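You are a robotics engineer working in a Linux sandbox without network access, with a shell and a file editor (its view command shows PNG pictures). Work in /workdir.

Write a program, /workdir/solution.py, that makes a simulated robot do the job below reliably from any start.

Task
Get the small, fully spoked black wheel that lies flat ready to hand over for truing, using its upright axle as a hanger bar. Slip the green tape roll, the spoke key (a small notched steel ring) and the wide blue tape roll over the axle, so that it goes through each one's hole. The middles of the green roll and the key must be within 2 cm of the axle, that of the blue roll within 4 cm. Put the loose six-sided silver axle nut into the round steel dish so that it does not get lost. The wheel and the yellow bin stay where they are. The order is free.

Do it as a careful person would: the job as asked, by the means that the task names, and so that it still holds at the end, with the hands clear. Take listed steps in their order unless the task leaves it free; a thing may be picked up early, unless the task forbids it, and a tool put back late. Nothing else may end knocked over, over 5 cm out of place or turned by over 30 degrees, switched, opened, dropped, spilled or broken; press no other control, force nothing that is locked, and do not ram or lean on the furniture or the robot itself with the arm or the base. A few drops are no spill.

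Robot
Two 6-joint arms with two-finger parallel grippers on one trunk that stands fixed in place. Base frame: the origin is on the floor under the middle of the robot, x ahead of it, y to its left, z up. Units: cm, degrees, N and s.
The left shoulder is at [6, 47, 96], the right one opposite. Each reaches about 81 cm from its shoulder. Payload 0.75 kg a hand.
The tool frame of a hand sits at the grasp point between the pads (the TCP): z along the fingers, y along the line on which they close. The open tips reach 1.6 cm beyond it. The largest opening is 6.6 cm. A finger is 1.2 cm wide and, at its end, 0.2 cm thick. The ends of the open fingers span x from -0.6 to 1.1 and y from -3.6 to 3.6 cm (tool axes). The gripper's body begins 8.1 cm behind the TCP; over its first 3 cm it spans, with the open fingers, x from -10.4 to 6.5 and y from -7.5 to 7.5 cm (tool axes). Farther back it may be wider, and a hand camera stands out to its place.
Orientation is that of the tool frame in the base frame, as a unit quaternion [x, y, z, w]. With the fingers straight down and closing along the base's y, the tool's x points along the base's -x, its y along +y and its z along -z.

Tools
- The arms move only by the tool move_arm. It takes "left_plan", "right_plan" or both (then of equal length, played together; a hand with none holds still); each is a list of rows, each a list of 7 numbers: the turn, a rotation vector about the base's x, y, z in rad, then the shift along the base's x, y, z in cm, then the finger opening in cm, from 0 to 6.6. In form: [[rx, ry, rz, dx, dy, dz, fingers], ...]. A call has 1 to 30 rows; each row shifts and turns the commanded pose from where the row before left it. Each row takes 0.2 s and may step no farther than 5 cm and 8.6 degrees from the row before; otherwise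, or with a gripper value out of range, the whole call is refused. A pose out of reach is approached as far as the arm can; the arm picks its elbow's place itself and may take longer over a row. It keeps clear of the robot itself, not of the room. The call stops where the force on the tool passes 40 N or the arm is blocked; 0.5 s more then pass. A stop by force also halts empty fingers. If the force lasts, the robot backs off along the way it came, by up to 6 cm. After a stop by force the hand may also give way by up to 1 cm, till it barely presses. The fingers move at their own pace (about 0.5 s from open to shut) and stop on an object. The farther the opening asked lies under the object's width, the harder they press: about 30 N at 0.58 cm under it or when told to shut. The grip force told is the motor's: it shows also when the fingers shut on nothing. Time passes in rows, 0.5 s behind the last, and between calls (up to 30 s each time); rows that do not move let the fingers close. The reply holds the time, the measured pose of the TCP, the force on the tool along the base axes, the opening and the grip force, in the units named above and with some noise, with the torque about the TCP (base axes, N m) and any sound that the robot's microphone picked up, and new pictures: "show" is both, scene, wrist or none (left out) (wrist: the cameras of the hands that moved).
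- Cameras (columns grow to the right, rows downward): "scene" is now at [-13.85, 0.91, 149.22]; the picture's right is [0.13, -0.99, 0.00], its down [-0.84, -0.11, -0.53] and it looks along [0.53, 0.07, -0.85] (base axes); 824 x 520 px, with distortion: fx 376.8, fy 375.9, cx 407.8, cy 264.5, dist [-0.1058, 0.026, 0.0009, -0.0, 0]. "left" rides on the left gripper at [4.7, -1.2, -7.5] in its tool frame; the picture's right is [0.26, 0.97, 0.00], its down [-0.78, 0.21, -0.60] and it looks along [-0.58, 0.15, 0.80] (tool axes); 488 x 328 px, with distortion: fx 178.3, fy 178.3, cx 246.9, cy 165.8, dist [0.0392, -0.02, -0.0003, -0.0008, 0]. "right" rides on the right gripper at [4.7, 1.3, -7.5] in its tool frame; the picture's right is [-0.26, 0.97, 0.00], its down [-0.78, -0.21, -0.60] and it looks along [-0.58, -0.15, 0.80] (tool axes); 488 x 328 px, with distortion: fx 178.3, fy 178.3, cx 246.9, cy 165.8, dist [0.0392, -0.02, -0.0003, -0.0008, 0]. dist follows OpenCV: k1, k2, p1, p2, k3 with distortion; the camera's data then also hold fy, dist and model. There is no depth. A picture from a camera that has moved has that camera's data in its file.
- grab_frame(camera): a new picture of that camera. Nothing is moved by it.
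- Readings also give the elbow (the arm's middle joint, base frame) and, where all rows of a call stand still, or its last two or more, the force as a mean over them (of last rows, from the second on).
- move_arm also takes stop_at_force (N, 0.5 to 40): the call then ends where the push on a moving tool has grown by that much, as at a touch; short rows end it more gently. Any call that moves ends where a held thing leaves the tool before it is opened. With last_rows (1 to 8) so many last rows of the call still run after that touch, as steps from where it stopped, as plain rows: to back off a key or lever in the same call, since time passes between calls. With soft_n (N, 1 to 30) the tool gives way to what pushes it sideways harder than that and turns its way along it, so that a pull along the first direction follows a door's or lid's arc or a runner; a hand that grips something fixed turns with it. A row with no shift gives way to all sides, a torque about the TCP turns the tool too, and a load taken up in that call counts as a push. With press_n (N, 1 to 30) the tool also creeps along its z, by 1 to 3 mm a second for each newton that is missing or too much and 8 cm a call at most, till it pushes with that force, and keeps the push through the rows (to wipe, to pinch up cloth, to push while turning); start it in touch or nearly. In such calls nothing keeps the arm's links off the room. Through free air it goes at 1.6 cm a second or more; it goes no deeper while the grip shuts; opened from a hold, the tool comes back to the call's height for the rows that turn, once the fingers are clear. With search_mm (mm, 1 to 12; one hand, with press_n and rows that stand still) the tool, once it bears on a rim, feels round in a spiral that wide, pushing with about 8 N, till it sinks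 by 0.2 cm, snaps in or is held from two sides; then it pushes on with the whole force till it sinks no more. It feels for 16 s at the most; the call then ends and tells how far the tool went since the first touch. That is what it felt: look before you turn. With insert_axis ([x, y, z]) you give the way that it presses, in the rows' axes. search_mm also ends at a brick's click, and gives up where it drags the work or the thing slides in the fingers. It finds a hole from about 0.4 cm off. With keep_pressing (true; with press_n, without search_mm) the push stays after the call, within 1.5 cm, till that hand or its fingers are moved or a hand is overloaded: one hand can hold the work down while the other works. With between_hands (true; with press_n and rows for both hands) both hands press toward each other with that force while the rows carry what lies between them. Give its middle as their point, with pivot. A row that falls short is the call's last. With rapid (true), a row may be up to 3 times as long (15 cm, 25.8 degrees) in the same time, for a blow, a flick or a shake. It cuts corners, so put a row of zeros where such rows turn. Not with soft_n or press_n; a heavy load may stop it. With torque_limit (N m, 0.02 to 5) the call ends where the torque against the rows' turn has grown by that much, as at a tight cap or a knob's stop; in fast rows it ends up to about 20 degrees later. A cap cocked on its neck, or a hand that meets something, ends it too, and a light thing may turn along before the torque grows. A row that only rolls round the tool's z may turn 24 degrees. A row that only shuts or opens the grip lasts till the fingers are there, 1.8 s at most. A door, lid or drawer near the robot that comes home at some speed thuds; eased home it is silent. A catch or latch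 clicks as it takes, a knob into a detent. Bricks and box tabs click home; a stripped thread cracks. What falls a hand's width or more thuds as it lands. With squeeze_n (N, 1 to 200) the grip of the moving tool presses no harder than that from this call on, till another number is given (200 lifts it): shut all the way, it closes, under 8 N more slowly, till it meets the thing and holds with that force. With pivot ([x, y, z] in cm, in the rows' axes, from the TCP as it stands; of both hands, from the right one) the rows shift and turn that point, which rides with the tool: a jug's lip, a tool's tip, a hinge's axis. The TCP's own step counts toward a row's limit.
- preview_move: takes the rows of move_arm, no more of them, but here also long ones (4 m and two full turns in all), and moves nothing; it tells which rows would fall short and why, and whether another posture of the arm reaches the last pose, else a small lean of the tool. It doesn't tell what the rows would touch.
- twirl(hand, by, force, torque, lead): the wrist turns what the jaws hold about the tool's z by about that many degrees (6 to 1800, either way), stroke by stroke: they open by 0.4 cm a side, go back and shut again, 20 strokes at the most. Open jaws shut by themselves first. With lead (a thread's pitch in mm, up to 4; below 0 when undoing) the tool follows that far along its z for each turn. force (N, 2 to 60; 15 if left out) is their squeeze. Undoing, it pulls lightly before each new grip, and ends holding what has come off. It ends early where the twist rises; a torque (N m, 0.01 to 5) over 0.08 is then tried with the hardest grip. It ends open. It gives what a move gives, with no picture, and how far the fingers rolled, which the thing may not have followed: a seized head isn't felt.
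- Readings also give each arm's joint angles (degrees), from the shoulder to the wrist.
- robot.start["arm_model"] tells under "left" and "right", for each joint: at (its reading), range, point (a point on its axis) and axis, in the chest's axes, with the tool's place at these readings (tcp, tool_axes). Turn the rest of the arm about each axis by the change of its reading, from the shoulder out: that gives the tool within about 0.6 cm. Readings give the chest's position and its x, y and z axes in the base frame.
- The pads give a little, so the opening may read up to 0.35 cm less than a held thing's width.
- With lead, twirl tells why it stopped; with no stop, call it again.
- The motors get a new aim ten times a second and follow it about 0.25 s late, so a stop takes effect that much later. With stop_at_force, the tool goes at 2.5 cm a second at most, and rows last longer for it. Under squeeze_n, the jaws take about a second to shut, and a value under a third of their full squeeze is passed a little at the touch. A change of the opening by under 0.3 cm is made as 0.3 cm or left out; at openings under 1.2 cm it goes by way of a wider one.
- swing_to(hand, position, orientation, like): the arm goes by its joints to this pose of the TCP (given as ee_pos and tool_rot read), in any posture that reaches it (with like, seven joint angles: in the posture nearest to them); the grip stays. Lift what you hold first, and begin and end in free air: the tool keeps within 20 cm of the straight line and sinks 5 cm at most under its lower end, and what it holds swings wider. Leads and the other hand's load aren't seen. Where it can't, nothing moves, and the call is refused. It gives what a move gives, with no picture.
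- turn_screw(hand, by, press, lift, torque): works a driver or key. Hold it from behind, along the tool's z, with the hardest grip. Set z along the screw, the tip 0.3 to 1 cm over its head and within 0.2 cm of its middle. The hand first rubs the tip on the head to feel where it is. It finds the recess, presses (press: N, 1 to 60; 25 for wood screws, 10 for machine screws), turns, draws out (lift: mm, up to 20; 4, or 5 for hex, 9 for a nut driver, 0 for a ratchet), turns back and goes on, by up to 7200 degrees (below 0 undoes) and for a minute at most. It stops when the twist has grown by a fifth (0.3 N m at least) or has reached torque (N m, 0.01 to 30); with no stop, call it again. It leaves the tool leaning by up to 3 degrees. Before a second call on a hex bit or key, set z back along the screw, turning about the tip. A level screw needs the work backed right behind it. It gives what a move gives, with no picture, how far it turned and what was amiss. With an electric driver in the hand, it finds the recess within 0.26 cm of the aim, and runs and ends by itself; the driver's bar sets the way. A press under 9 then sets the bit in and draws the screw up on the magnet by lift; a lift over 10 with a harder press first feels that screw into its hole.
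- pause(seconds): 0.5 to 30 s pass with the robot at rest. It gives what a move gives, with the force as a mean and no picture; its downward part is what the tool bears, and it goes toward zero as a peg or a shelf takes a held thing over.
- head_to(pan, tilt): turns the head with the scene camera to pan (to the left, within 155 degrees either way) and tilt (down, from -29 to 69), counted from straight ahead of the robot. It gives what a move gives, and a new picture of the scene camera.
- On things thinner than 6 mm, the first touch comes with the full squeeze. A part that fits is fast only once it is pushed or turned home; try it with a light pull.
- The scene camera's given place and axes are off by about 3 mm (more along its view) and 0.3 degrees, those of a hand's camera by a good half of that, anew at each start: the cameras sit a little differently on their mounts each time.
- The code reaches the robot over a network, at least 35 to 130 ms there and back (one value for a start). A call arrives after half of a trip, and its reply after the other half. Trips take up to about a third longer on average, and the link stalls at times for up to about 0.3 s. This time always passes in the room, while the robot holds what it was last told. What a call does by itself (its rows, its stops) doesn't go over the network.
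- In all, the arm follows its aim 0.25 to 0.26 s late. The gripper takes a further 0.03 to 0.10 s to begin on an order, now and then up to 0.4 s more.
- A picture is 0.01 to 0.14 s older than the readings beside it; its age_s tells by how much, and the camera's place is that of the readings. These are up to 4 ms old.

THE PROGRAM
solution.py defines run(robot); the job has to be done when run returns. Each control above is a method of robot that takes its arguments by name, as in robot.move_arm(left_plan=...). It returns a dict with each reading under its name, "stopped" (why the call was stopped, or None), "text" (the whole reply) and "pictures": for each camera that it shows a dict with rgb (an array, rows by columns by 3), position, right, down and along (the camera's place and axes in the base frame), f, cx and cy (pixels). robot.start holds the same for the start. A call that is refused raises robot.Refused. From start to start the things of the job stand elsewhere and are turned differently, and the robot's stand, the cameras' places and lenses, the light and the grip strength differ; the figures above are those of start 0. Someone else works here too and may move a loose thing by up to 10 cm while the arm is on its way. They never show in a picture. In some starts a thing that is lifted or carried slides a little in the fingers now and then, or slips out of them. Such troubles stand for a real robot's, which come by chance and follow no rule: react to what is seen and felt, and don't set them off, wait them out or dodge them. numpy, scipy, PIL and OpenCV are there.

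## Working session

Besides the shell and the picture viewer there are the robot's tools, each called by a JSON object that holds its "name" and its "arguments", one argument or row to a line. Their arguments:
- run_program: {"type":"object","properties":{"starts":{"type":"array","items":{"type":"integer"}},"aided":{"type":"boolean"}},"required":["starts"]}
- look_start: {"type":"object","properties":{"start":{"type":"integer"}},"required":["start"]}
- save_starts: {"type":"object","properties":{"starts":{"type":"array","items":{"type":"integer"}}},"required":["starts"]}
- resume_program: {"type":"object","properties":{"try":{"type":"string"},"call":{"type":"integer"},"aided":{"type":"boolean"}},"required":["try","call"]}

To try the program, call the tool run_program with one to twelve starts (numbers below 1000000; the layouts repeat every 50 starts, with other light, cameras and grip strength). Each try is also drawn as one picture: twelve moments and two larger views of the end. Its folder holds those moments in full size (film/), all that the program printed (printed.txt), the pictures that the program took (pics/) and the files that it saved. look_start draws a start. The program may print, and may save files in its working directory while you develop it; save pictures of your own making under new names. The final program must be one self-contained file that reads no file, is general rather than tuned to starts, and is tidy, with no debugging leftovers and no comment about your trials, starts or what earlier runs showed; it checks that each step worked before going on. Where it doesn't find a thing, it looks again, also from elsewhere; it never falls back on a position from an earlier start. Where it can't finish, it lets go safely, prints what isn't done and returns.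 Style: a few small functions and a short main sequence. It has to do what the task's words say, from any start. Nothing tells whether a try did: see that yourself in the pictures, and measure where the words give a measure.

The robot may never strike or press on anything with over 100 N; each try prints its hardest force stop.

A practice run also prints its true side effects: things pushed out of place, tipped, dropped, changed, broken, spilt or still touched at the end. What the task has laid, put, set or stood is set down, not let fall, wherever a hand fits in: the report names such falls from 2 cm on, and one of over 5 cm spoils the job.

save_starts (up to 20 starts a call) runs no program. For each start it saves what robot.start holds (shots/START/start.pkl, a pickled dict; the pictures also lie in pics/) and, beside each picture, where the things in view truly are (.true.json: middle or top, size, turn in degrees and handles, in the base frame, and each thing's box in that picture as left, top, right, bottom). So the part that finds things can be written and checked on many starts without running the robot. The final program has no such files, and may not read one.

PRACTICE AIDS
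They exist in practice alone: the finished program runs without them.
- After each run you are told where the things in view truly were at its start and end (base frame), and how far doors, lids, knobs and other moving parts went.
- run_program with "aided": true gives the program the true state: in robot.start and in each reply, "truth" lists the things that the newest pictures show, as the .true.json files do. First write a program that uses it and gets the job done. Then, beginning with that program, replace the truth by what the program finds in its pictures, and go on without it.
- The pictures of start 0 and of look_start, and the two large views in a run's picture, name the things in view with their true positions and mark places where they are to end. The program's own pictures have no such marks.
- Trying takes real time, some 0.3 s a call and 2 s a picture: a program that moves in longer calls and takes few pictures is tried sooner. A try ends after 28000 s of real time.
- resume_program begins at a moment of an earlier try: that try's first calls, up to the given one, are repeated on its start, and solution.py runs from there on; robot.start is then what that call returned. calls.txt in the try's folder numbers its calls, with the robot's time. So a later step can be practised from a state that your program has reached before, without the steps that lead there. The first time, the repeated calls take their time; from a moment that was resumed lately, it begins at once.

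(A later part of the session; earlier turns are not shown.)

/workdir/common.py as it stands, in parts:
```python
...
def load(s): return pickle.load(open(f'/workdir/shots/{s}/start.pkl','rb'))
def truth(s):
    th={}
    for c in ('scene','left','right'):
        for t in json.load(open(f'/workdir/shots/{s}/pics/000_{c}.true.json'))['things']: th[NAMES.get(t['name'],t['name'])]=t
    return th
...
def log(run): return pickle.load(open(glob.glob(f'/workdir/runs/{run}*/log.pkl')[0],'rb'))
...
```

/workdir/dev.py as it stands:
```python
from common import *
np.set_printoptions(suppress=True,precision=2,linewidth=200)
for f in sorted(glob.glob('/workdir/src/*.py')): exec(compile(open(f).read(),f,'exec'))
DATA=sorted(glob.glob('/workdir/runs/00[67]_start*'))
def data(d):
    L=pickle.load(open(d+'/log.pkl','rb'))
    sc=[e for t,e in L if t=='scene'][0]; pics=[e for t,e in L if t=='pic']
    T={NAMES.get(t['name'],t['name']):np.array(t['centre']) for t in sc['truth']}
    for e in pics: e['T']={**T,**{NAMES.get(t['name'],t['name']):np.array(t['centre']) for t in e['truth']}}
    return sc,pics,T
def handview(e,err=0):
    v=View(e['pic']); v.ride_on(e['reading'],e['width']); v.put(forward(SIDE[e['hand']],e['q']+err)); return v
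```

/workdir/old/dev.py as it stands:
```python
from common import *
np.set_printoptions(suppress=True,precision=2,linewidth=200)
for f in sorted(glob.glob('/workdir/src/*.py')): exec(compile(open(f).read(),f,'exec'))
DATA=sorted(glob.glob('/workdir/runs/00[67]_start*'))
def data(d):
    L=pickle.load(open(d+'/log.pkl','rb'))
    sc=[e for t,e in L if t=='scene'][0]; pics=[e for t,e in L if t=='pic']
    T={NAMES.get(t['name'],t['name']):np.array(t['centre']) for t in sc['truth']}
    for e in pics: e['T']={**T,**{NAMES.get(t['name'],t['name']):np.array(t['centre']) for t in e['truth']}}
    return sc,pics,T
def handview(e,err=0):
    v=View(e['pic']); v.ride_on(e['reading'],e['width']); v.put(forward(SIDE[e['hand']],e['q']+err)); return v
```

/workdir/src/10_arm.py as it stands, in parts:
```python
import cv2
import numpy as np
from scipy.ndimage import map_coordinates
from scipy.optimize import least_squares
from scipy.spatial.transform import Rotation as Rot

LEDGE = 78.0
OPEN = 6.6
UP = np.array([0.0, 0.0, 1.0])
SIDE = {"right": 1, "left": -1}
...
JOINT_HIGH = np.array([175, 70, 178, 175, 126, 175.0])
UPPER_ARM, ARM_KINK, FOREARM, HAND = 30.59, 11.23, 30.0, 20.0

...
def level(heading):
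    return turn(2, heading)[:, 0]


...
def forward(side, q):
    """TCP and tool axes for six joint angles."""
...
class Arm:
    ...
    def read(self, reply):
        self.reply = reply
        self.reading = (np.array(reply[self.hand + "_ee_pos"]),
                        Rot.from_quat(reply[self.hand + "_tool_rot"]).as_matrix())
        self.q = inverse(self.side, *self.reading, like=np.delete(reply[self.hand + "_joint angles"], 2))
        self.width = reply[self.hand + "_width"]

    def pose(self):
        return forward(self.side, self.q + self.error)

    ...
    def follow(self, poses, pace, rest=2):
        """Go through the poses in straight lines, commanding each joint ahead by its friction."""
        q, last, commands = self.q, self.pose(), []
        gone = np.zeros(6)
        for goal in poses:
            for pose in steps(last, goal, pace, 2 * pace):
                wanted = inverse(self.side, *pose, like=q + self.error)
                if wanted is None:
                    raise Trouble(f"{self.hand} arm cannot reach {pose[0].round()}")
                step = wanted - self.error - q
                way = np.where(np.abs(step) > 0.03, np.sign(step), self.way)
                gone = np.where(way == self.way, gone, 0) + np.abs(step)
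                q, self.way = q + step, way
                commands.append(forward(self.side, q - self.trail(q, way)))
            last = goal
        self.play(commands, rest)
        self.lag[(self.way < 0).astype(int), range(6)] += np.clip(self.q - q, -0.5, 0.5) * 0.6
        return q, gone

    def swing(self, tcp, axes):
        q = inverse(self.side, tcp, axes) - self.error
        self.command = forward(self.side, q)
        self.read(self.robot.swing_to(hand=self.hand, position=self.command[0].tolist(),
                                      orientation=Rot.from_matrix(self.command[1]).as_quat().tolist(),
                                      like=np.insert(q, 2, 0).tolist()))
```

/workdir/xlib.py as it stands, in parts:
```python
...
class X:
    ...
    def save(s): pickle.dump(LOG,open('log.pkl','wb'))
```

```bash
cd /workdir && cat > src/20_view.py <<'E'


# ---------------------------------------------------------------- pictures

class View:
    """A picture together with its camera's place."""

    def __init__(self, picture):
        self.rgb = np.asarray(picture["rgb"], np.float32)
        self.position = np.array(picture["position"], float)
        self.axes = np.array([picture["right"], picture["down"], picture["along"]], float)
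        self.lens = np.array([[picture["f"], 0, picture["cx"]],
                              [0, picture.get("fy", picture["f"]), picture["cy"]], [0, 0, 1.0]])
        self.dist = np.array(picture.get("dist", np.zeros(5)), float)
        self.free = np.ones(self.rgb.shape[:2], np.float32)

    def ride_on(self, reading):
        """Tie a hand camera to its tool frame."""
        self.mount = reading[1].T @ (self.position - reading[0]), self.axes @ reading[1]

    def put(self, pose, shift):
        """Place a hand camera for this pose of its tool and this shift on its mount."""
        self.position, self.axes = pose[0] + pose[1] @ (self.mount[0] + shift), self.mount[1] @ pose[1].T
        return self

    def hide(self, corners):
        hidden = cv2.fillConvexPoly(0 * self.free, cv2.convexHull(self.pixels(corners, np.inf).astype(np.int32)), 1)
        self.free *= 1 - cv2.dilate(hidden, disc(2))

    def pixels(self, points, field=3.0):
        c = (points - self.position) @ self.axes.T
        x, y = (c[..., i] / np.maximum(c[..., 2], 1e-3) for i in (0, 1))
        rr = np.minimum(x * x + y * y, 3.0)
        k1, k2, p1, p2, k3 = self.dist
        bend = 1 + rr * (k1 + rr * (k2 + rr * k3))
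        bent = np.stack([x * bend + 2 * p1 * x * y + p2 * (rr + 2 * x * x),
                         y * bend + 2 * p2 * x * y + p1 * (rr + 2 * y * y)], -1)
        return np.where(rr[..., None] < field, bent * np.diag(self.lens)[:2] + self.lens[:2, 2], -50.0)

    def on_plane(self, pixels, z):
        rays = cv2.undistortPoints(np.reshape(pixels, (-1, 1, 2)).astype(float), self.lens, self.dist)[:, 0]
        rays = np.c_[rays, np.ones(len(rays))] @ self.axes
        return self.position + rays * (z - self.position[2]) / rays[:, 2:]

    def sample(self, points):
        """Colours at a two-dimensional array of points, and whether they are in sight."""
        at = self.pixels(points).astype(np.float32)
        return (cv2.remap(self.rgb, at, None, cv2.INTER_CUBIC, borderMode=cv2.BORDER_REPLICATE).clip(1, 255),
                cv2.remap(self.free, at, None, cv2.INTER_LINEAR) > 0.99)

    def off_axle(self, points, wheel):
        """How far from the axle the line of sight to each point passes the wheel's plane."""
        share = (WHEEL_Z - points[..., 2:]) / (self.position[2] - points[..., 2:])
        passing = np.linalg.norm((points + share * (self.position - points) - wheel)[..., :2], axis=-1)
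        return np.where(self.position[2] > WHEEL_Z - 2, passing, 99.0)


def grid(middle, half_x, half_y, cell):
    x, y = np.meshgrid(np.arange(-round(half_x / cell), round(half_x / cell) + 1) * cell,
                       np.arange(-round(half_y / cell), round(half_y / cell) + 1) * cell, indexing="ij")
    return np.stack([x, y, 0 * x], -1) + middle


def blur(image, sigma, weight=None):
    if weight is None:
        return cv2.GaussianBlur(image.astype(np.float32), (0, 0), sigma)
    return blur(image * weight, sigma) / (blur(weight, sigma) + 1e-4)


def shade(rgb):
    return np.log(rgb.mean(-1) + 8)


def tint(rgb):
    """Red, green and blue against their mean, free of brightness."""
    logs = np.log(rgb + 12)
    return logs - logs.mean(-1, keepdims=True)


def disc(radius):
    return cv2.getStructuringElement(cv2.MORPH_ELLIPSE, (2 * radius + 1, 2 * radius + 1))


def summit(three):
    """Where the top lies between three samples, counted from the middle one."""
    a, b, c = three
    return np.clip(0.5 * (a - c) / np.minimum(a - 2 * b + c, -1e-6), -0.5, 0.5)


def refine(misfit, start, guess, spread):
    """Weigh measurements against a guess with the covariance `spread`. Outliers count little."""
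    root = np.linalg.inv(np.linalg.cholesky(spread))
    fit = least_squares(lambda x: np.r_[np.arcsinh(misfit(x + guess)), root @ x], start - guess, method="lm",
                        max_nfev=40 * len(guess))
    return guess + fit.x, np.linalg.inv(fit.jac.T @ fit.jac)


def fit_outline(image, free, outline, guess, spread, slacks, noise=0.5):
    """Fit parameters so that `outline`, short strokes in pixels, runs where the image rises to their left.

    Gives the parameters, their covariance and the number of strokes that lie on such an edge."""
    x, fitted, hits = guess, spread, 0
    for slack in slacks:
        ends = outline(x)
        at, across = ends.mean(1), (ends[:, 1] - ends[:, 0])[:, ::-1] * [1, -1]
        across /= np.linalg.norm(across, axis=1, keepdims=True) + 1e-9
        offsets = np.arange(-slack, slack + 0.1, 0.25)
        lines = (at[:, None] + offsets[:, None] * across[:, None]).astype(np.float32)
        behind, ahead = (cv2.remap(image, lines + np.float32(d * across[:, None]), None, cv2.INTER_CUBIC)
                         for d in (-0.8, 0.8))
        rise = (ahead - behind) * (cv2.remap(cv2.erode(free, disc(1), borderValue=0), lines, None, cv2.INTER_LINEAR) > 0.99)
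        best = rise[:, 1:-1].argmax(1) + 1
        three = rise[np.arange(len(at)), best + np.array([[-1], [0], [1]])]
        good = (three[1] > 0.08) & (three[1] >= three.max(0)) & (three.min(0) > 0)
        if good.sum() < 10:
            return guess, spread, 0
        found = (at * across).sum(1) + offsets[best] + 0.25 * summit(three)

        def misfit(x):
            return ((outline(x).mean(1) * across).sum(1) - found)[good] / noise
        x, fitted = refine(misfit, x, guess, spread)
        hits = int((np.abs(misfit(x)) < 1.5).sum())
    return x, fitted, hits


def circle(radius, strokes):
    """Strokes round a level circle; seen from above, the inside is to their left."""
    angles = np.linspace(0, 2 * np.pi, strokes, endpoint=False)[:, None] + [-0.01, 0.01]
    return radius * np.stack([np.cos(angles), np.sin(angles), 0 * angles], -1)


class Ledge:
    """The speckle of the concrete as the head camera sees it: a map that hand pictures are matched to."""

    CELL = 0.15

    def __init__(self, view, wheel):
        points = grid([wheel[0], wheel[1], LEDGE], 24, 90, self.CELL)
        rgb, seen = view.sample(points)
        seen &= view.off_axle(points, wheel) > RIM + 2.5
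        middle = slice(len(points) // 2 - 40, len(points) // 2 + 40)
        colour = np.median(rgb[middle][seen[middle]], 0)
        alike = (np.abs(tint(rgb) - tint(colour)).max(-1) < 0.06) & (shade(rgb) > shade(colour) - 0.35)
        rows = np.flatnonzero((alike & seen).sum(1) > 0.45 * seen.sum(1))
        rows = max(np.split(rows, np.flatnonzero(np.diff(rows) > 3) + 1), key=len)
        self.front, self.back = points[rows[[0, -1]], 0, 0]
        self.eye, self.wheel, self.points = view.position, wheel, points
        self.inside = (points[..., 0] > self.front + 0.5) & (points[..., 0] < self.back - 0.5)
        self.speckle, self.known = self.speckle_of(view, points, self.inside)

    def corrected(self, points, error):
        """Where points of the map truly lie, if the head camera is shifted and turned by `error`."""
        eye = self.eye + error[:3]
        rays = (points - self.eye) @ Rot.from_rotvec(error[3:], degrees=True).as_matrix().T
        return eye + rays * (points[..., 2:] - eye[2]) / rays[..., 2:]

    def speckle_of(self, view, points, inside):
        rgb, seen = view.sample(points)
        seen &= inside & (view.off_axle(points, self.wheel) > RIM + 2.5)
        if seen.sum() < 500:
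            return np.zeros((2,) + seen.shape, np.float32)
        light, colours = shade(rgb), tint(blur(rgb, 1.5))
        seen &= np.abs(colours - np.median(colours[seen], 0)).max(-1) < 0.07
        filled = cv2.morphologyEx(blur(light, 1), cv2.MORPH_CLOSE, disc(3))
        steep = cv2.morphologyEx(filled, cv2.MORPH_GRADIENT, disc(2)) > 0.16
        seen &= ~steep & (np.abs(filled - np.median(filled[seen] if seen.any() else 0)) < 0.5)
        known = cv2.morphologyEx(cv2.erode(seen.astype(np.float32), disc(2)), cv2.MORPH_OPEN, disc(5))
        return np.clip(blur(light, 1.2, known) - blur(light, 5, known), -0.12, 0.04) * known, known

    def matches(self, view, error, slack):
        """Pixels of a hand picture and the points of the map that they show, if up to `slack` cm off."""
        half, reach = 20, int(slack / self.CELL)
        near = np.flatnonzero(np.abs(self.points[0, :, 1] - view.position[1]) < 36)
        part = np.s_[:, near[0]:near[-1] + 1]
        points = self.points[part]
        speckle, known = self.speckle_of(view, self.corrected(points, error), self.inside[part])
        theirs, sure = (np.pad(a[part], reach) for a in (self.speckle, self.known))
        spots, scores, pairs = [], [], []
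        for i, j in product(range(half, len(points) - half, half), range(half, len(near) - half, half)):
            own = np.s_[i - half:i + half + 1, j - half:j + half + 1]
            wide = np.s_[i - half:i + half + 1 + 2 * reach, j - half:j + half + 1 + 2 * reach]
            if known[own].mean() > 0.3:
                both, a, b, area = (cv2.matchTemplate(u[wide], v[own], cv2.TM_CCORR) for u, v in (
                    (theirs, speckle), (theirs ** 2, known), (sure, speckle ** 2), (sure, known)))
                spots.append(points[own][known[own] > 0].mean(0))
                scores.append(both / np.sqrt(np.abs(a * b) + 1e-4) * (area > 400))
        if spots:
            votes = blur(sum(cv2.dilate(s, disc(3)).clip(0) ** 4 for s in scores), 2)
            window = np.hypot(*(np.indices(votes.shape).T - np.unravel_index(votes.argmax(), votes.shape)).T) < 8
        for spot, score in zip(spots, scores):
            i, j = np.unravel_index((score * window).argmax(), score.shape)
            if score[i, j] > 0.45 and 0 < min(i, j) and max(i, j) < 2 * reach:
                shift = np.array([i + summit(score[i - 1:i + 2, j]), j + summit(score[i, j - 1:j + 2])]) - reach
                pairs.append((spot, spot + np.r_[shift * self.CELL, 0]))
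        pairs = np.reshape(pairs, (-1, 2, 3))
        return view.pixels(self.corrected(pairs[:, 0], error)), pairs[:, 1]
E
cat > src/30_find.py <<'E'


# ---------------------------------------------------------------- finding things

def round_about(image, cell, inner, outer, waves=0):
    """At each cell, the mean of the image over a ring round it, or the size of so many waves on that ring."""
    n = int(outer / cell) + 1
    x, y = np.mgrid[-n:n + 1, -n:n + 1] * cell
    r = np.hypot(x, y)
    weight = np.clip((r - inner) / cell + 0.5 + (inner == 0), 0, 1) * np.clip((outer - r) / cell + 0.5, 0, 1)
    if waves == 0:
        return fftconvolve(image, weight / weight.sum(), "same")
    return fftconvolve(image, weight / weight.sum() * np.exp(-1j * waves * np.arctan2(y, x)), "same")


def roundness(rgb, seen, cell, radius):
    """The share of a circle round each cell that runs along an edge."""
    light = blur(shade(rgb), 1.0)
    slope = cv2.Sobel(light, cv2.CV_32F, 0, 1) + 1j * cv2.Sobel(light, cv2.CV_32F, 1, 0)
    ways = slope ** 2 / (np.abs(slope) ** 2 + 0.3 ** 2) * cv2.erode(seen, disc(2))
    return round_about(ways, cell, radius - cell, radius + cell, 2).real


def roll_score(rgb, seen, cell, thing, channel):
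    """A ring of the tape's colour, with none of it in the hole."""
    colours = tint(rgb)
    colours -= np.median(colours[seen > 0], 0).clip(-0.15, 0.15)
    strength = colours[..., channel] - np.maximum(colours[..., 0], colours[..., 3 - channel])
    coloured = np.clip(strength / 0.08 - 1, 0, 1) * seen
    core = thing.hole + 0.35
    tape, hole, beyond = (round_about(coloured, cell, a, b) / np.maximum(round_about(seen, cell, a, b), 0.6)
                          for a, b in ((core, thing.radius), (0, core), (thing.radius, thing.radius + 1)))
    return tape - 1.5 * hole - 0.3 * beyond


def key_score(rgb, seen, cell, thing):
    """Eight dark notches, evenly spread."""
    light = shade(rgb)
    dark = cv2.morphologyEx(light, cv2.MORPH_BLACKHAT, disc(round(0.35 / cell))) * seen
    dark = np.sqrt(dark + 0.01) - 0.1
    waves = {n: np.abs(round_about(dark, cell, 1.4, 1.95, n)) for n in (0, 3, 5, 6, 8)}
    return 2 * (waves[8] - (waves[3] + waves[5] + waves[6]) / 3) / (waves[0] + 0.05)


def nut_score(rgb, seen, cell, thing):
    """A small black hole with metal all round it."""
    light = shade(rgb)
    about = np.min([np.roll(light, np.round(0.52 / cell * level(a)[:2]).astype(int), (0, 1))
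                    for a in range(0, 360, 30)], 0)
    return (about - round_about(light, cell, 0, 0.22)) * cv2.erode(seen, disc(round(0.6 / cell)), borderValue=0)


def dish_score(rgb, seen, cell, thing):
    return 2 * roundness(rgb, seen, cell, thing.radius - 0.15)


Thing = namedtuple("Thing", "name radius hole height cell score")
BLUE = Thing("blue tape roll", 5.6, 3.78, 2.5, 0.15, partial(roll_score, channel=2))
GREEN = Thing("green tape roll", 3.1, 1.69, 1.9, 0.1, partial(roll_score, channel=1))
KEY = Thing("spoke key", 2.1, 1.05, 0.9, 0.08, key_score)
NUT = Thing("axle nut", 0.95, 0.35, 0.9, 0.07, nut_score)
DISH = Thing("steel dish", 7.5, 6.0, 4.2, 0.15, dish_score)


def spot(view, thing, middle, half_x, half_y):
    """The best place for the middle of the thing's top in a level field round `middle`, and its score."""
    rim = round((thing.radius + 1) / thing.cell)
    points = grid(middle, half_x + rim * thing.cell, half_y + rim * thing.cell, thing.cell)
    rgb, seen = view.sample(points)
    if seen.sum() < 50:
        return np.array(middle), 0.0
    score = thing.score(rgb, seen.astype(np.float32), thing.cell, thing)
    field = score[rim:-rim, rim:-rim]
    i, j = np.array(np.unravel_index(field.argmax(), field.shape)) + rim
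    return points[i, j] + thing.cell * np.array([summit(score[i - 1:i + 2, j]), summit(score[i, j - 1:j + 2]), 0]), score[i, j]


def find_wheel(view):
    """The middle of the rim that lies over the yellow bin, from the head camera, or None."""
    points = grid([45, 0, WHEEL_Z], 45, 55, 0.3)
    rgb, seen = view.sample(points)
    colours = tint(rgb)
    yellow = (colours[..., 1] - colours[..., 2] > 0.45) & (colours[..., 0] - colours[..., 1] < 0.3) & seen
    dark = cv2.morphologyEx(shade(rgb), cv2.MORPH_BLACKHAT, disc(8)).clip(0, 1) * seen
    score = round_about(dark, 0.3, RIM - 1.6, RIM) * round_about(yellow, 0.3, 0, 9).clip(0, 0.25)
    guess = points[np.unravel_index(score.argmax(), score.shape)]
    strokes = circle(RIM, 120)[:, ::-1]
    strokes[..., 2] = np.where((strokes @ ((view.position - guess) * [1, 1, 0]) > RIM ** 2), -1.5, 1.5)
    wheel, _, hits = fit_outline(shade(view.rgb), view.free, lambda x: view.pixels(x + strokes), guess,
                                 np.diag([1, 1, 1e-4]), (6, 3, 2), 0.8)
    return wheel if score.max() > 0.1 and hits > 45 else None
E
python3 - <<'E'
import re
s=open('/workdir/src/10_arm.py').read()
s=s.replace('''import cv2
import numpy as np
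from scipy.ndimage import map_coordinates
from scipy.optimize import least_squares
''','''from collections import namedtuple
from functools import partial
from itertools import product

import cv2
import numpy as np
from scipy.optimize import least_squares
from scipy.signal import fftconvolve
''').replace("LEDGE = 78.0\n","LEDGE, WHEEL_Z, RIM = 78.0, 92.8, 20.95\n")
open('/workdir/src/10_arm.py','w').write(s)
E
cat > t_wheel.py <<'E'
from dev import *
E=[]
for s in range(40):
    v=View(load(s)['pictures']['scene']); w=find_wheel(v); print(s,None if w is None else w-truth(s)['wheel']['centre'],end='; ')
print()
for d in DATA:
    sc,pics,T=data(d); w=find_wheel(View(sc['pic'])); print(d[-7:],None if w is None else w-T['wheel'])
E
python3 t_wheel.py
```

```text
0 [ 0.51 -0.41 -0.  ]; 1 [-0.58  0.01  0.  ]; 2 [0.35 0.5  0.  ]; 3 [ 0.27 -0.27 -0.01]; 4 [ 0.34  0.29 -0.  ]; 5 [ 0.11  0.18 -0.  ]; 6 [-0.45  0.33 -0.  ]; 7 [ 0.46 -0.52 -0.  ]; 8 [ 0.77 -0.33  0.  ]; 9 [-0.19  0.55 -0.  ]; 10 [ 0.04  0.01 -0.  ]; 11 [-0.29 -0.47  0.  ]; 12 [0.39 0.11 0.  ]; 13 [ 0.2  -0.18  0.  ]; 14 [ 0.01 -0.16 -0.  ]; 15 [ 0.52 -0.52  0.  ]; 16 [-0.1   0.15  0.  ]; 17 [-0.1   0.48 -0.  ]; 18 [0.   0.07 0.  ]; 19 [ 0.21  0.04 -0.  ]; 20 [-0.31 -0.18 -0.  ]; 21 [-0.27  0.18 -0.  ]; 22 [-0.07  0.24 -0.  ]; 23 [-0.03  0.45 -0.01]; 24 [ 0.27  0.52 -0.  ]; 25 [ 0.09  0.53 -0.  ]; 26 [ 0.61 -0.51  0.  ]; 27 [-0.11  0.5  -0.  ]; 28 [0.23 0.12 0.  ]; 29 [0.42 0.26 0.  ]; 30 [-0.05  0.76 -0.  ]; 31 [ 0.03  0.15 -0.  ]; 32 [-0.1   0.36  0.  ]; 33 [-0.32 -0.32  0.  ]; 34 [ 0.57  0.23 -0.  ]; 35 [0.4 0.3 0. ]; 36 [0.33 0.29 0.  ]; 37 [-0.21  0.06  0.  ]; 38 [-0.19  0.06 -0.  ]; 39 [-0.12  0.08  0.  ]; 
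start16 [-0.12  0.13  0.  ]
_start2 [0.3 0.6 0. ]
start17 [-0.13  0.48 -0.  ]
start24 [ 0.16  0.64 -0.  ]
_start3 [ 0.27 -0.28 -0.01]
start30 [ 0.    0.64 -0.  ]
start36 [0.3  0.24 0.  ]
_start7 [ 0.5  -0.56 -0.01]
start71 [ 0.4  0.5 -0. ]
_start9 [-0.16  0.58 -0.  ]
```

```bash
cd /workdir && cat > src/40_hand.py <<'E'


# ---------------------------------------------------------------- an arm that sees

class Hand(Arm):
    """An arm with its camera. Each picture improves what is known of their errors.

    `error` holds those of the six joints, the head camera's shift and turn, and the wheel's x and y."""

    DOUBT = np.r_[[2.5] * 6, [0.35] * 3, [0.3] * 3, [0.15] * 2]
    DRIFT = np.r_[[0.04] * 6, [0.0] * 6, [0.05] * 2]

    def __init__(self, robot, hand):
        super().__init__(robot, hand)
        self.error, self.spread = np.zeros(14), np.diag(self.DOUBT ** 2)
        self.shift, self.shift_spread = np.zeros(3), np.eye(3) * 0.2 ** 2
        self.ledge, self.matched = None, False

    def wheel(self, error=None):
        error = self.error if error is None else error
        return self.ledge.corrected(self.ledge.wheel, error[6:12]) + np.r_[error[12:], 0]

    def placed(self, view, error):
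        return view.put(forward(self.side, self.q + error[:6]), self.shift)

    def study(self, picture):
        view = View(picture)
        view.ride_on(self.reading)
        if self.width > OPEN - 0.05:
            self.fit_fingers(view)
        view.put(TOOL_FRAME, self.shift)
        for side in (-1, 1):
            view.hide((FINGER_CORNERS + [0, self.width / 2, 0]) * [1, side, 1])
        self.spread = self.spread + np.diag(self.DRIFT ** 2)
        self.fit_ledge(view)
        self.fit_rim(view)
        return self.placed(view, self.error)

    def fit_fingers(self, view):
        shares = (np.linspace(0, 1, 8)[:, None] + [-0.05, 0.05])[..., None]
        strokes = np.concatenate([a + shares * (b - a) for a, b in FINGER_EDGES]) + [0, self.width / 2, 0]
        strokes = np.concatenate([strokes, strokes[:, ::-1] * [1, -1, 1]])
        shift, spread, hits = fit_outline(view.rgb.mean(-1) / 100, view.free, lambda x: view.put(TOOL_FRAME, x).pixels(strokes),
                                          self.shift, self.shift_spread, (9, 3, 2))
        self.dbg = hits
        if hits > 36:
            self.shift, self.shift_spread = shift, spread + np.eye(3) * 0.03 ** 2

    def fit_ledge(self, view):
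        error, spread = self.error, self.spread
        for slack in (2, 1) if self.matched else (5, 2, 1, 1):
            pixels, points = self.ledge.matches(self.placed(view, error), error[6:12], slack)
            self.dbg2 = (len(points), 0, 0)
            if len(points) < 5:
                return

            def misfit(e):
                return (self.placed(view, e).on_plane(pixels, LEDGE) - self.ledge.corrected(points, e[6:12]))[:, :2]
            error, spread = refine(lambda e: misfit(e).ravel() / 0.08, error, self.error, self.spread)
        hits = (np.linalg.norm(misfit(error), axis=1) < 0.15).sum()
        self.dbg2 = (len(points), int(hits), np.median(np.linalg.norm(misfit(self.error), axis=1)).round(2).item(), np.median(np.linalg.norm(misfit(error), axis=1)).round(2).item())
        if hits >= (5 if self.matched else 15) and hits > 0.6 * len(points):
            self.error, self.spread, self.matched = error, spread, True

    def fit_rim(self, view):
        """From over the wheel, the rim's grey top shows against its black inside. Tells whether it was found."""
        eye = self.placed(view, self.error).position - self.wheel()
        self.dbg3 = None
        if np.linalg.norm(eye[:2]) > 15:
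            return False
        strokes = circle(RIM_BAND, 160)[:, ::-1] + [0, 0, 1.45]
        error, spread, hits = fit_outline(shade(view.rgb), view.free, lambda e: self.placed(view, e).pixels(self.wheel(e) + strokes),
                                          self.error, self.spread, (10, 5, 2, 2), 0.7)
        self.dbg3 = hits
        if hits > 30:
            self.error, self.spread = error, spread
        return hits > 30
E
python3 - <<'E'
s=open('/workdir/src/10_arm.py').read()
s=s.replace("self.q + self.error)","self.q + self.error[:6])").replace("like=q + self.error)","like=q + self.error[:6])").replace("wanted - self.error - q","wanted - self.error[:6] - q").replace("axes) - self.error\n","axes) - self.error[:6]\n")
s=s.replace("UPPER_ARM, ARM_KINK","""RIM_BAND = 20.1
TOOL_FRAME = np.zeros(3), np.eye(3)
# The finger on the tool's +y side when shut: its corners, and three edges of its tip as the hand camera sees it.
FINGER_CORNERS = np.array([[-0.1, 0, 1.6], [1.0, 0, 1.6], [-0.1, 0.3, 1.6], [1.0, 0.3, 1.6],
                           [-2.7, 0.7, -5.3], [2.7, 0.7, -5.3], [-2.7, 2.7, -5.3], [2.8, 2.7, -4.6],
                           [-2.0, 0.7, -7.0], [2.2, 0.7, -7.0], [-2.0, 3.1, -7.0], [2.2, 3.1, -7.0]])
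FINGER_EDGES = np.array([[[0.75, 0, 1.56], [0.1, 0, 1.564]], [[-0.323, 0.026, 1.25], [-0.85, 0.172, -0.2]],
                         [[1.081, 0.976, -0.1], [0.753, 0.409, 1.4]]])
UPPER_ARM, ARM_KINK""",1)
open('/workdir/src/10_arm.py','w').write(s)
E
cat >> dev.py <<'E'
class Fake:
    def __init__(s): s.start=load(0)
def replay(d):
    sc,pics,T=data(d); sv=View(sc['pic']); ledge=Ledge(sv,find_wheel(sv)); H={h:Hand(Fake(),h) for h in SIDE}
    for e in pics:
        a=H[e['hand']]; a.ledge=ledge; a.q,a.reading,a.width=e['q'],e['reading'],e['width']; a.before=a.pose(); a.wb=a.wheel(); a.dbg=None
        yield a,e,a.study(e['pic'])
E
cat > t_ekf.py <<'E'
from dev import *
import sys,time
V={}
for d in DATA:
    print(d[-8:]); t=time.time()
    for k,(a,e,v) in enumerate(replay(d)):
        p,R=a.pose(); V[d,k]=(v,a.wheel(),a.ledge.front,a.ledge.back)
        print('  ',e['hand'][0],e['tag'][:6].ljust(6),p.round().astype(int),'jump',p-a.before[0]-(a.wheel()-a.wb)*(e['tag']=='wheel'),'fing',a.dbg,a.shift,'ledge',a.dbg2,'rim',a.dbg3,'W',(a.wheel()-e['T']['wheel'])[:2])
    print(round(time.time()-t,1))
pickle.dump({k:(v[0].__dict__,)+v[1:] for k,v in V.items()},open('views.pkl','wb'))
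E
python3 t_ekf.py > o.txt; head -62 o.txt
```

```text
_start16
   r survey [ 41 -43  96] jump [-1.04  0.2  -0.85] fing 0 [0. 0. 0.] ledge (82, 76, 1.55, 0.03) rim None W [-0.53 -0.05]
   r survey [ 42 -35  89] jump [ 0.32 -0.07 -0.09] fing 0 [0. 0. 0.] ledge (39, 34, 0.11, 0.05) rim None W [-0.24 -0.21]
   r maskin [ 44 -53  89] jump [-0.09 -0.15  0.08] fing 0 [0. 0. 0.] ledge (85, 79, 0.12, 0.04) rim None W [-0.21 -0.35]
   r maskin [ 44 -53  83] jump [ 0.03 -0.03  0.04] fing 0 [0. 0. 0.] ledge (57, 55, 0.05, 0.05) rim None W [-0.13 -0.35]
   r insula [ 40 -32  90] jump [-0.03 -0.01 -0.04] fing 0 [0. 0. 0.] ledge (38, 34, 0.04, 0.04) rim None W [-0.15 -0.38]
   r insula [ 40 -32  84] jump [-0.05 -0.09 -0.1 ] fing 0 [0. 0. 0.] ledge (28, 22, 0.07, 0.07) rim None W [-0.25 -0.52]
   r spoke  [ 45 -43  89] jump [-0.02 -0.02  0.02] fing 0 [0. 0. 0.] ledge (56, 52, 0.05, 0.04) rim None W [-0.29 -0.53]
   r spoke  [ 45 -42  83] jump [-0.01  0.01  0.01] fing 0 [0. 0. 0.] ledge (43, 38, 0.03, 0.03) rim None W [-0.31 -0.53]
   r wheel  [ 42 -15 107] jump [-0.47 -0.09  0.13] fing 9 [0. 0. 0.] ledge (34, 32, 0.22, 0.06) rim 70 W [ 0.14 -0.29]
   r wheel  [ 44  -8 104] jump [-0.03  0.13 -0.1 ] fing 8 [0. 0. 0.] ledge (0, 0, 0) rim 48 W [ 0.14 -0.38]
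   r wheel  [ 45  -5 103] jump [-0.   -0.01 -0.05] fing 5 [0. 0. 0.] ledge (0, 0, 0) rim 43 W [ 0.14 -0.38]
   r wheel  [ 45  -5 104] jump [ 0.12 -0.14  0.16] fing 7 [0. 0. 0.] ledge (0, 0, 0) rim 48 W [ 0.09 -0.29]
   l survey [42 33 98] jump [ 0.32 -0.44  0.86] fing 0 [0. 0. 0.] ledge (65, 61, 2.45, 0.02) rim None W [-0.72 -0.23]
   l survey [44 25 91] jump [-0.12 -0.23  0.22] fing 0 [0. 0. 0.] ledge (32, 32, 0.22, 0.04) rim None W [-0.87 -0.44]
   l front  [41 21 91] jump [0.05 0.03 0.11] fing 0 [0. 0. 0.] ledge (34, 33, 0.08, 0.03) rim None W [-0.84 -0.44]
   l front  [41 20 87] jump [-0.18 -0.08 -0.02] fing 0 [0. 0. 0.] ledge (26, 26, 0.12, 0.04) rim None W [-0.95 -0.49]
   l steel  [42 37 91] jump [-0.14  0.11 -0.11] fing 15 [0. 0. 0.] ledge (70, 61, 0.22, 0.03) rim None W [-0.94 -0.35]
   l steel  [42 38 87] jump [-0.01  0.02  0.02] fing 9 [0. 0. 0.] ledge (62, 54, 0.07, 0.02) rim None W [-0.88 -0.32]
   l wheel  [ 42   5 109] jump [-0.22  0.12  0.9 ] fing 6 [0. 0. 0.] ledge (18, 15, 0.26, 0.07) rim 64 W [-0.5  -0.36]
7.4
6_start2
   r survey [ 47 -43  97] jump [-0.11  0.32 -0.44] fing 0 [0. 0. 0.] ledge (80, 69, 2.1, 0.06) rim None W [-0.17  0.12]
   r survey [ 48 -35  90] jump [ 0.13 -0.06  0.03] fing 0 [0. 0. 0.] ledge (36, 27, 0.16, 0.07) rim None W [-0.15  0.01]
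   r maskin [ 46 -41  89] jump [-0.02  0.13 -0.08] fing 0 [0. 0. 0.] ledge (62, 49, 0.11, 0.07) rim None W [-0.27  0.08]
   r maskin [ 46 -41  84] jump [ 0.03 -0.04  0.02] fing 6 [0. 0. 0.] ledge (49, 39, 0.07, 0.06) rim None W [-0.22  0.06]
   r insula [ 38 -29  90] jump [ 0.17 -0.02  0.08] fing 0 [0. 0. 0.] ledge (33, 28, 0.13, 0.05) rim None W [-0.03  0.02]
   r insula [ 38 -29  84] jump [-0.02 -0.01 -0.03] fing 0 [0. 0. 0.] ledge (29, 25, 0.07, 0.05) rim None W [-0.02  0.03]
   r spoke  [ 54 -31  90] jump [ 0.02 -0.    0.02] fing 0 [0. 0. 0.] ledge (25, 16, 0.09, 0.09) rim None W [0.07 0.07]
   r spoke  [ 54 -31  84] jump [0. 0. 0.] fing 0 [0. 0. 0.] ledge (15, 9, 0.14, 0.14) rim None W [0.07 0.07]
   r wheel  [ 47 -15 108] jump [-0.19 -0.12  0.34] fing 0 [0. 0. 0.] ledge (8, 6, 0.18, 0.09) rim 75 W [0.32 0.23]
   r wheel  [ 49  -8 105] jump [ 0.02 -0.02 -0.04] fing 0 [0. 0. 0.] ledge (0, 0, 0) rim 51 W [0.31 0.24]
   r wheel  [ 50  -4 104] jump [ 0.03  0.   -0.03] fing 0 [0. 0. 0.] ledge (0, 0, 0) rim 35 W [0.29 0.23]
   r wheel  [ 50  -5 105] jump [-0.   -0.03  0.03] fing 5 [0. 0. 0.] ledge (0, 0, 0) rim 40 W [0.29 0.25]
   l survey [47 33 98] jump [0.26 0.19 0.77] fing 0 [0. 0. 0.] ledge (74, 68, 0.89, 0.03) rim None W [0.22 0.03]
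   l survey [48 25 91] jump [-0.3  -0.15 -0.08] fing 0 [0. 0. 0.] ledge (47, 44, 0.1, 0.03) rim None W [-0.07 -0.06]
   l front  [60 44 91] jump [ 0.05 -0.01 -0.07] fing 0 [0. 0. 0.] ledge (85, 82, 0.15, 0.03) rim None W [ 0.01 -0.16]
   l front  [60 44 87] jump [ 0.    0.   -0.01] fing 0 [0. 0. 0.] ledge (76, 75, 0.04, 0.03) rim None W [ 0.02 -0.15]
   l steel  [45 41 91] jump [0.05 0.02 0.04] fing 11 [0. 0. 0.] ledge (85, 78, 0.11, 0.03) rim None W [-0.01 -0.1 ]
   l steel  [45 41 87] jump [-0.02  0.    0.03] fing 0 [0. 0. 0.] ledge (69, 69, 0.07, 0.03) rim None W [-0.05 -0.04]
   l wheel  [ 47   5 109] jump [-0.2   0.25  0.37] fing 12 [0. 0. 0.] ledge (25, 23, 0.35, 0.04) rim 76 W [ 0.18 -0.1 ]
7.1
_start17
   r survey [ 37 -42  97] jump [-0.07  1.04 -0.42] fing 10 [0. 0. 0.] ledge (68, 63, 1.15, 0.04) rim None W [-0.01  0.29]
   r survey [ 37 -34  90] jump [-0.37 -0.74  0.19] fing 7 [0. 0. 0.] ledge (25, 17, 0.37, 0.07) rim None W [-0.54 -0.29]
   r maskin [ 31 -42  90] jump [ 0.03 -0.14  0.07] fing 11 [0. 0. 0.] ledge (46, 44, 0.13, 0.05) rim None W [-0.42 -0.48]
   r maskin [ 31 -41  84] jump [-0.06  0.05  0.01] fing 0 [0. 0. 0.] ledge (34, 32, 0.06, 0.05) rim None W [-0.5  -0.45]
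   r insula [ 30 -30  90] jump [0.   0.02 0.01] fing 17 [0. 0. 0.] ledge (16, 14, 0.06, 0.06) rim None W [-0.47 -0.44]
   r insula [ 31 -30  84] jump [ 0.    0.01 -0.02] fing 11 [0. 0. 0.] ledge (9, 7, 0.06, 0.04) rim None W [-0.45 -0.46]
   r spoke  [ 31 -30  90] jump [-0.   -0.01 -0.01] fing 11 [0. 0. 0.] ledge (13, 12, 0.05, 0.05) rim None W [-0.44 -0.46]
   r spoke  [ 31 -30  84] jump [0.02 0.   0.  ] fing 0 [0. 0. 0.] ledge (6, 5, 0.06, 0.05) rim None W [-0.43 -0.47]
   r wheel  [ 36 -15 108] jump [ 0.02 -0.47  0.39] fing 13 [0. 0. 0.] ledge (22, 19, 0.05, 0.04) rim 73 W [-0.48  0.  ]
   r wheel  [ 38  -8 105] jump [-0.01  0.03 -0.03] fing 6 [0. 0. 0.] ledge (0, 0, 0) rim 51 W [-0.46 -0.02]
   r wheel  [ 40  -5 104] jump [ 0.02  0.03 -0.02] fing 7 [0. 0. 0.] ledge (0, 0, 0) rim 44 W [-0.46 -0.05]
   r wheel  [ 40  -5 105] jump [-0.01 -0.01 -0.01] fing 7 [0. 0. 0.] ledge (0, 0, 0) rim 48 W [-0.45 -0.03]
   l survey [36 33 96] jump [-0.56  0.1  -0.73] fing 0 [0. 0. 0.] ledge (90, 85, 1.76, 0.03) rim None W [0.05 0.58]
   l survey [37 25 89] jump [-0.58  0.36 -0.12] fing 0 [0. 0. 0.] ledge (57, 53, 0.26, 0.02) rim None W [-0.53  1.02]
   l front  [44 30 89] jump [-0.03  0.1   0.05] fing 0 [0. 0. 0.] ledge (57, 56, 0.1, 0.02) rim None W [-0.42  1.03]
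   l front  [45 30 86] jump [0.03 0.01 0.02] fing 0 [0. 0. 0.] ledge (54, 54, 0.03, 0.03) rim None W [-0.39  1.04]
   l steel  [42 53 89] jump [-0.04 -0.01  0.01] fing 9 [0. 0. 0.] ledge (82, 81, 0.12, 0.02) rim None W [-0.44  1.16]
   l steel  [43 53 86] jump [0.02 0.   0.03] fing 9 [0. 0. 0.] ledge (63, 61, 0.04, 0.02) rim None W [-0.44  1.16]
   l wheel  [ 37   6 108] jump [-0.18  0.36  0.33] fing 10 [0. 0. 0.] ledge (36, 36, 0.32, 0.03) rim 68 W [-0.29  0.72]
```

```bash
cd /workdir && python3 - <<'E'
s=open('/workdir/src/10_arm.py').read()
s=s.replace("""[[[0.75, 0, 1.56], [0.1, 0, 1.564]], [[-0.323, 0.026, 1.25], [-0.85, 0.172, -0.2]],
                         [[1.081, 0.976, -0.1], [0.753, 0.409, 1.4]]]""","""[[[0.1, 0, 1.564], [0.75, 0, 1.56]], [[-0.85, 0.172, -0.2], [-0.323, 0.026, 1.25]],
                         [[0.753, 0.409, 1.4], [1.081, 0.976, -0.1]]]""")
open('/workdir/src/10_arm.py','w').write(s)
E
python3 t_ekf.py > o.txt; grep -E "start|survey|wheel" o.txt | awk '!/wheel/ || !seen++ || /l wheel/ {print} /start/ {seen=0}' | cut -c1-170
```

```text
_start16
   r survey [ 41 -43  96] jump [-1.02  0.31 -0.82] fing 45 [-0.13 -0.   -0.04] ledge (82, 78, 1.43, 0.03) rim None W [-0.56 -0.05]
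   r survey [ 42 -35  89] jump [ 0.32 -0.12 -0.07] fing 48 [-0.14  0.   -0.04] ledge (40, 34, 0.13, 0.05) rim None W [-0.28 -0.26]
   r wheel  [ 42 -15 107] jump [-0.52 -0.07  0.16] fing 41 [-0.14  0.02 -0.07] ledge (35, 34, 0.3, 0.05) rim 70 W [ 0.08 -0.44]
   l survey [42 33 98] jump [ 0.23 -0.43  0.85] fing 48 [ 0.07 -0.01  0.09] ledge (68, 62, 2.35, 0.03) rim None W [-0.73 -0.28]
   l survey [44 25 91] jump [-0.13 -0.28  0.23] fing 48 [ 0.07 -0.02  0.1 ] ledge (34, 34, 0.22, 0.05) rim None W [-0.87 -0.55]
   l wheel  [ 42   5 109] jump [-0.2   0.15  0.9 ] fing 43 [ 0.1  -0.04  0.1 ] ledge (17, 14, 0.25, 0.06) rim 65 W [-0.49 -0.5 ]
6_start2
   r survey [ 47 -43  97] jump [-0.1   0.18 -0.2 ] fing 46 [-0.07 -0.17  0.28] ledge (83, 71, 1.95, 0.06) rim None W [-0.22  0.15]
   r survey [ 48 -35  90] jump [-0.21  0.1  -0.03] fing 48 [-0.08 -0.18  0.3 ] ledge (38, 27, 0.1, 0.08) rim None W [-0.49  0.17]
   r wheel  [ 47 -15 108] jump [-0.16 -0.1   0.32] fing 48 [-0.06 -0.18  0.28] ledge (8, 6, 0.28, 0.11) rim 76 W [0.13 0.31]
   l survey [47 33 98] jump [0.4  0.27 0.57] fing 48 [ 0.1   0.29 -0.14] ledge (78, 69, 1.08, 0.03) rim None W [0.09 0.03]
   l survey [48 25 90] jump [-0.28 -0.17  0.01] fing 48 [ 0.09  0.28 -0.14] ledge (49, 46, 0.07, 0.03) rim None W [-0.15 -0.13]
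   l wheel  [ 47   5 109] jump [-0.22  0.24  0.4 ] fing 44 [ 0.11  0.26 -0.16] ledge (26, 23, 0.3, 0.05) rim 76 W [ 0.04 -0.17]
_start17
   r survey [ 37 -42  97] jump [-0.11  1.09 -0.51] fing 45 [ 0.03  0.12 -0.11] ledge (68, 64, 1.27, 0.04) rim None W [0.03 0.27]
   r survey [ 37 -34  90] jump [-0.32 -0.71  0.21] fing 43 [ 0.03  0.13 -0.09] ledge (28, 17, 0.41, 0.08) rim None W [-0.49 -0.3 ]
   r wheel  [ 36 -15 108] jump [ 0.1  -0.42  0.31] fing 41 [ 0.04  0.11 -0.11] ledge (20, 17, 0.06, 0.04) rim 72 W [-0.39 -0.02]
   l survey [36 33 96] jump [-0.7   0.17 -0.76] fing 46 [ 0.14 -0.12  0.06] ledge (91, 86, 1.87, 0.03) rim None W [0.08 0.56]
   l survey [37 25 89] jump [-0.4   0.27 -0.15] fing 48 [ 0.14 -0.1   0.05] ledge (56, 52, 0.2, 0.02) rim None W [-0.35  0.93]
   l wheel  [ 37   6 107] jump [-0.17  0.36  0.29] fing 37 [ 0.15 -0.14  0.05] ledge (33, 33, 0.36, 0.04) rim 71 W [-0.2   0.54]
_start24
   r survey [ 42 -43  97] jump [ 0.42 -0.09  0.02] fing 48 [-0.42 -0.09  0.12] ledge (78, 74, 1.65, 0.03) rim None W [0.13 0.28]
   r survey [ 44 -35  90] jump [0.63 0.12 0.07] fing 43 [-0.41 -0.1   0.11] ledge (41, 35, 0.29, 0.03) rim None W [0.66 0.32]
   r wheel  [ 43 -14 109] jump [-0.12 -0.18  0.29] fing 42 [-0.44 -0.14  0.11] ledge (18, 16, 0.1, 0.07) rim 79 W [0.89 0.58]
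   l survey [41 33 96] jump [-0.94 -0.21 -0.78] fing 45 [ 0.2  -0.04 -0.36] ledge (80, 74, 1.24, 0.02) rim None W [-0.25  0.45]
   l survey [43 25 90] jump [0.59 0.12 0.14] fing 45 [ 0.19 -0.05 -0.37] ledge (38, 33, 0.27, 0.04) rim None W [0.25 0.5 ]
   l wheel  [ 42   5 108] jump [-0.1   0.03  0.37] fing 45 [ 0.21 -0.07 -0.35] ledge (20, 20, 0.12, 0.02) rim 70 W [0.56 0.29]
7_start3
   r survey [ 42 -48  96] jump [-0.04  0.06 -0.62] fing 46 [-0.23  0.    0.05] ledge (74, 70, 1.58, 0.04) rim None W [ 0.23 -0.15]
   r survey [ 43 -40  90] jump [-0.19 -0.09  0.04] fing 48 [-0.25 -0.02  0.03] ledge (36, 31, 0.13, 0.06) rim None W [ 0.16 -0.17]
   r wheel  [ 42 -20 108] jump [-0.32 -0.08  0.28] fing 33 [-0.22  0.01  0.02] ledge (27, 27, 0.25, 0.05) rim 71 W [ 0.55 -0.06]
   l survey [42 28 97] jump [-0.01  0.22 -0.01] fing 48 [ 0.12 -0.11 -0.12] ledge (74, 63, 1.07, 0.03) rim None W [0.26 0.12]
   l survey [44 20 90] jump [ 0.57 -0.12 -0.16] fing 48 [ 0.11 -0.11 -0.15] ledge (49, 42, 0.16, 0.03) rim None W [0.6  0.13]
   l wheel  [ 43   0 108] jump [-0.05 -0.08  0.19] fing 45 [ 0.1  -0.13 -0.16] ledge (22, 20, 0.08, 0.04) rim 77 W [0.99 0.04]
_start30
   r survey [ 47 -43  97] jump [-0.05 -0.35  0.1 ] fing 48 [ 0.02  0.02 -0.38] ledge (82, 77, 0.36, 0.03) rim None W [-0.21  0.15]
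   r survey [ 48 -35  90] jump [ 0.54  0.51 -0.07] fing 48 [ 0.02 -0.02 -0.37] ledge (39, 35, 0.23, 0.06) rim None W [0.28 0.51]
   r wheel  [ 47 -15 108] jump [-0.46 -0.11  0.16] fing 44 [ 0.05 -0.01 -0.42] ledge (14, 14, 0.12, 0.04) rim 79 W [0.64 0.42]
   l survey [47 33 98] jump [-0.17  0.51  0.53] fing 48 [-0.05 -0.02 -0.2 ] ledge (102, 99, 1.49, 0.02) rim None W [-0.86  0.01]
   l survey [48 25 91] jump [ 0.01 -0.88 -0.09] fing 48 [-0.06 -0.05 -0.18] ledge (66, 62, 0.22, 0.03) rim None W [-0.76 -0.68]
   l wheel  [ 47   5 109] jump [-0.51 -0.24  0.41] fing 45 [-0.05 -0.05 -0.21] ledge (29, 29, 0.06, 0.03) rim 71 W [ 0.07 -0.58]
_start36
   r survey [ 42 -37  97] jump [0.16 0.57 0.02] fing 47 [-0.07  0.07 -0.02] ledge (79, 72, 0.91, 0.04) rim None W [-0.26  0.23]
   r survey [ 42 -30  90] jump [-0.35 -0.23  0.12] fing 48 [-0.03  0.04  0.02] ledge (37, 33, 0.14, 0.04) rim None W [-0.56  0.09]
   r wheel  [ 42 -10 108] jump [-0.23 -0.23  0.31] fing 44 [-0.04  0.01  0.03] ledge (22, 22, 0.03, 0.02) rim 71 W [-0.27  0.26]
   l survey [42 38 97] jump [-0.34  0.16 -0.17] fing 46 [ 0.11  0.05 -0.01] ledge (80, 75, 1.28, 0.04) rim None W [0.24 0.23]
   l survey [43 30 90] jump [ 0.52  0.05 -0.02] fing 43 [0.1  0.06 0.01] ledge (35, 33, 0.23, 0.03) rim None W [0.62 0.34]
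   l wheel  [ 42  10 108] jump [-0.44 -0.02  0.31] fing 42 [0.07 0.06 0.02] ledge (19, 18, 0.27, 0.06) rim 72 W [0.73 0.16]
7_start7
   r survey [ 43 -39  98] jump [ 0.62 -0.79  0.56] fing 46 [-0.17  0.04  0.48] ledge (78, 76, 2.22, 0.03) rim None W [-0.17 -0.34]
   r survey [ 43 -30  90] jump [-0.7   0.78 -0.18] fing 48 [-0.2   0.07  0.49] ledge (24, 22, 0.49, 0.03) rim None W [-0.57  0.38]
   r wheel  [ 42 -10 109] jump [-0.49 -0.39  0.05] fing 41 [-0.2   0.09  0.45] ledge (11, 8, 0.27, 0.05) rim 61 W [-0.06  0.46]
   l survey [42 38 97] jump [-0.08  0.07 -0.05] fing 47 [ 0.09  0.02 -0.31] ledge (100, 99, 0.67, 0.02) rim None W [-0.19 -0.42]
   l survey [43 30 90] jump [-0.1  -0.03 -0.17] fing 48 [ 0.08  0.02 -0.29] ledge (55, 54, 0.09, 0.02) rim None W [-0.33 -0.34]
   l wheel  [ 42  10 108] jump [-0.59 -0.26  0.11] fing 43 [ 0.07  0.03 -0.32] ledge (33, 33, 0.19, 0.01) rim 75 W [ 0.15 -0.06]
_start71
   r survey [ 47 -42  97] jump [ 0.41  0.92 -0.09] fing 44 [-0.12  0.08 -0.36] ledge (86, 82, 2.3, 0.04) rim None W [0.24 0.61]
   r survey [ 48 -35  90] jump [-0.17 -0.86  0.25] fing 47 [-0.09  0.06 -0.35] ledge (49, 48, 0.25, 0.03) rim None W [ 0.01 -0.03]
   r wheel  [ 47 -15 108] jump [ 0.16 -0.17  0.06] fing 42 [-0.08  0.07 -0.33] ledge (31, 29, 0.26, 0.05) rim 70 W [ 0.09 -0.  ]
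   l survey [47 33 96] jump [-0.34  0.1  -0.78] fing 48 [-0.18  0.19  0.08] ledge (101, 95, 3.16, 0.03) rim None W [0.12 0.52]
   l survey [48 25 89] jump [ 0.18  0.09 -0.11] fing 48 [-0.21  0.17  0.07] ledge (69, 65, 0.06, 0.03) rim None W [0.26 0.66]
   l wheel  [ 47   5 108] jump [-0.24  0.02 -0.22] fing 42 [-0.16  0.16  0.07] ledge (34, 32, 0.4, 0.04) rim 65 W [0.74 0.51]
7_start9
   r survey [ 42 -47  97] jump [-0.31  0.97 -0.12] fing 46 [ 0.01  0.04 -0.28] ledge (65, 57, 2.01, 0.05) rim None W [-0.76  0.49]
   r survey [ 42 -39  90] jump [ 0.   -0.06  0.07] fing 43 [ 0.    0.09 -0.3 ] ledge (33, 27, 0.15, 0.06) rim None W [-0.92  0.37]
   r wheel  [ 41 -20 108] jump [-0.18 -0.12  0.38] fing 42 [ 0.01  0.06 -0.28] ledge (20, 19, 0.21, 0.03) rim 64 W [-0.44  0.37]
   l survey [41 28 97] jump [-0.53  0.13 -0.17] fing 48 [ 0.19 -0.05 -0.02] ledge (97, 92, 1.0, 0.04) rim None W [-0.3   0.29]
   l survey [43 20 90] jump [ 0.34 -0.39 -0.  ] fing 48 [ 0.14 -0.05  0.03] ledge (67, 66, 0.24, 0.03) rim None W [0.04 0.02]
   l wheel  [ 42   0 108] jump [-0.09 -0.2   0.17] fing 43 [ 0.15 -0.07  0.03] ledge (28, 28, 0.38, 0.03) rim 64 W [ 0.19 -0.11]
```

```bash
cd /workdir && cat > t_rim.py <<'E'
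from dev import *
orig=Hand.fit_rim; Hand.fit_rim=lambda s,v:setattr(s,'dbg3',None)
R=[]
for d in DATA:
    for k,(a,e,v) in enumerate(replay(d)):
        if e['tag']!='wheel': continue
        st=circle(1,200)[:,::-1]
        x,c,h=fit_outline(shade(v.rgb),v.free,lambda x:v.pixels(a.wheel()+x[:3]+st*20.1),np.array([0,0,1.45]),np.eye(3),(10,5,2,2),.7)
        eye=v.position-a.wheel(); R.append(np.r_[a.side,eye,x,h])
R=np.array(R); np.save('rim.npy',R)
for lo,hi in((-99,-9),(-9,-3),(-3,3),(3,99)):
    m=(R[:,2]>lo)&(R[:,2]<=hi); print(m.sum(),R[m].mean(0),R[m].std(0)[4:7])
E
python3 t_rim.py
```

```text
10 [  1.    -2.5  -11.82  23.95   0.14   0.14   1.17  90.  ] [0.23 0.12 0.12]
10 [ 1.   -0.41 -4.77 20.84  0.14  0.04  1.26 66.  ] [0.3  0.19 0.12]
20 [ 1.    0.7  -1.93 20.32  0.16  0.2   1.2  56.2 ] [0.36 0.23 0.11]
10 [-1.   -2.48 11.9  23.85  0.12  0.15  1.03 85.3 ] [0.19 0.15 0.35]
```

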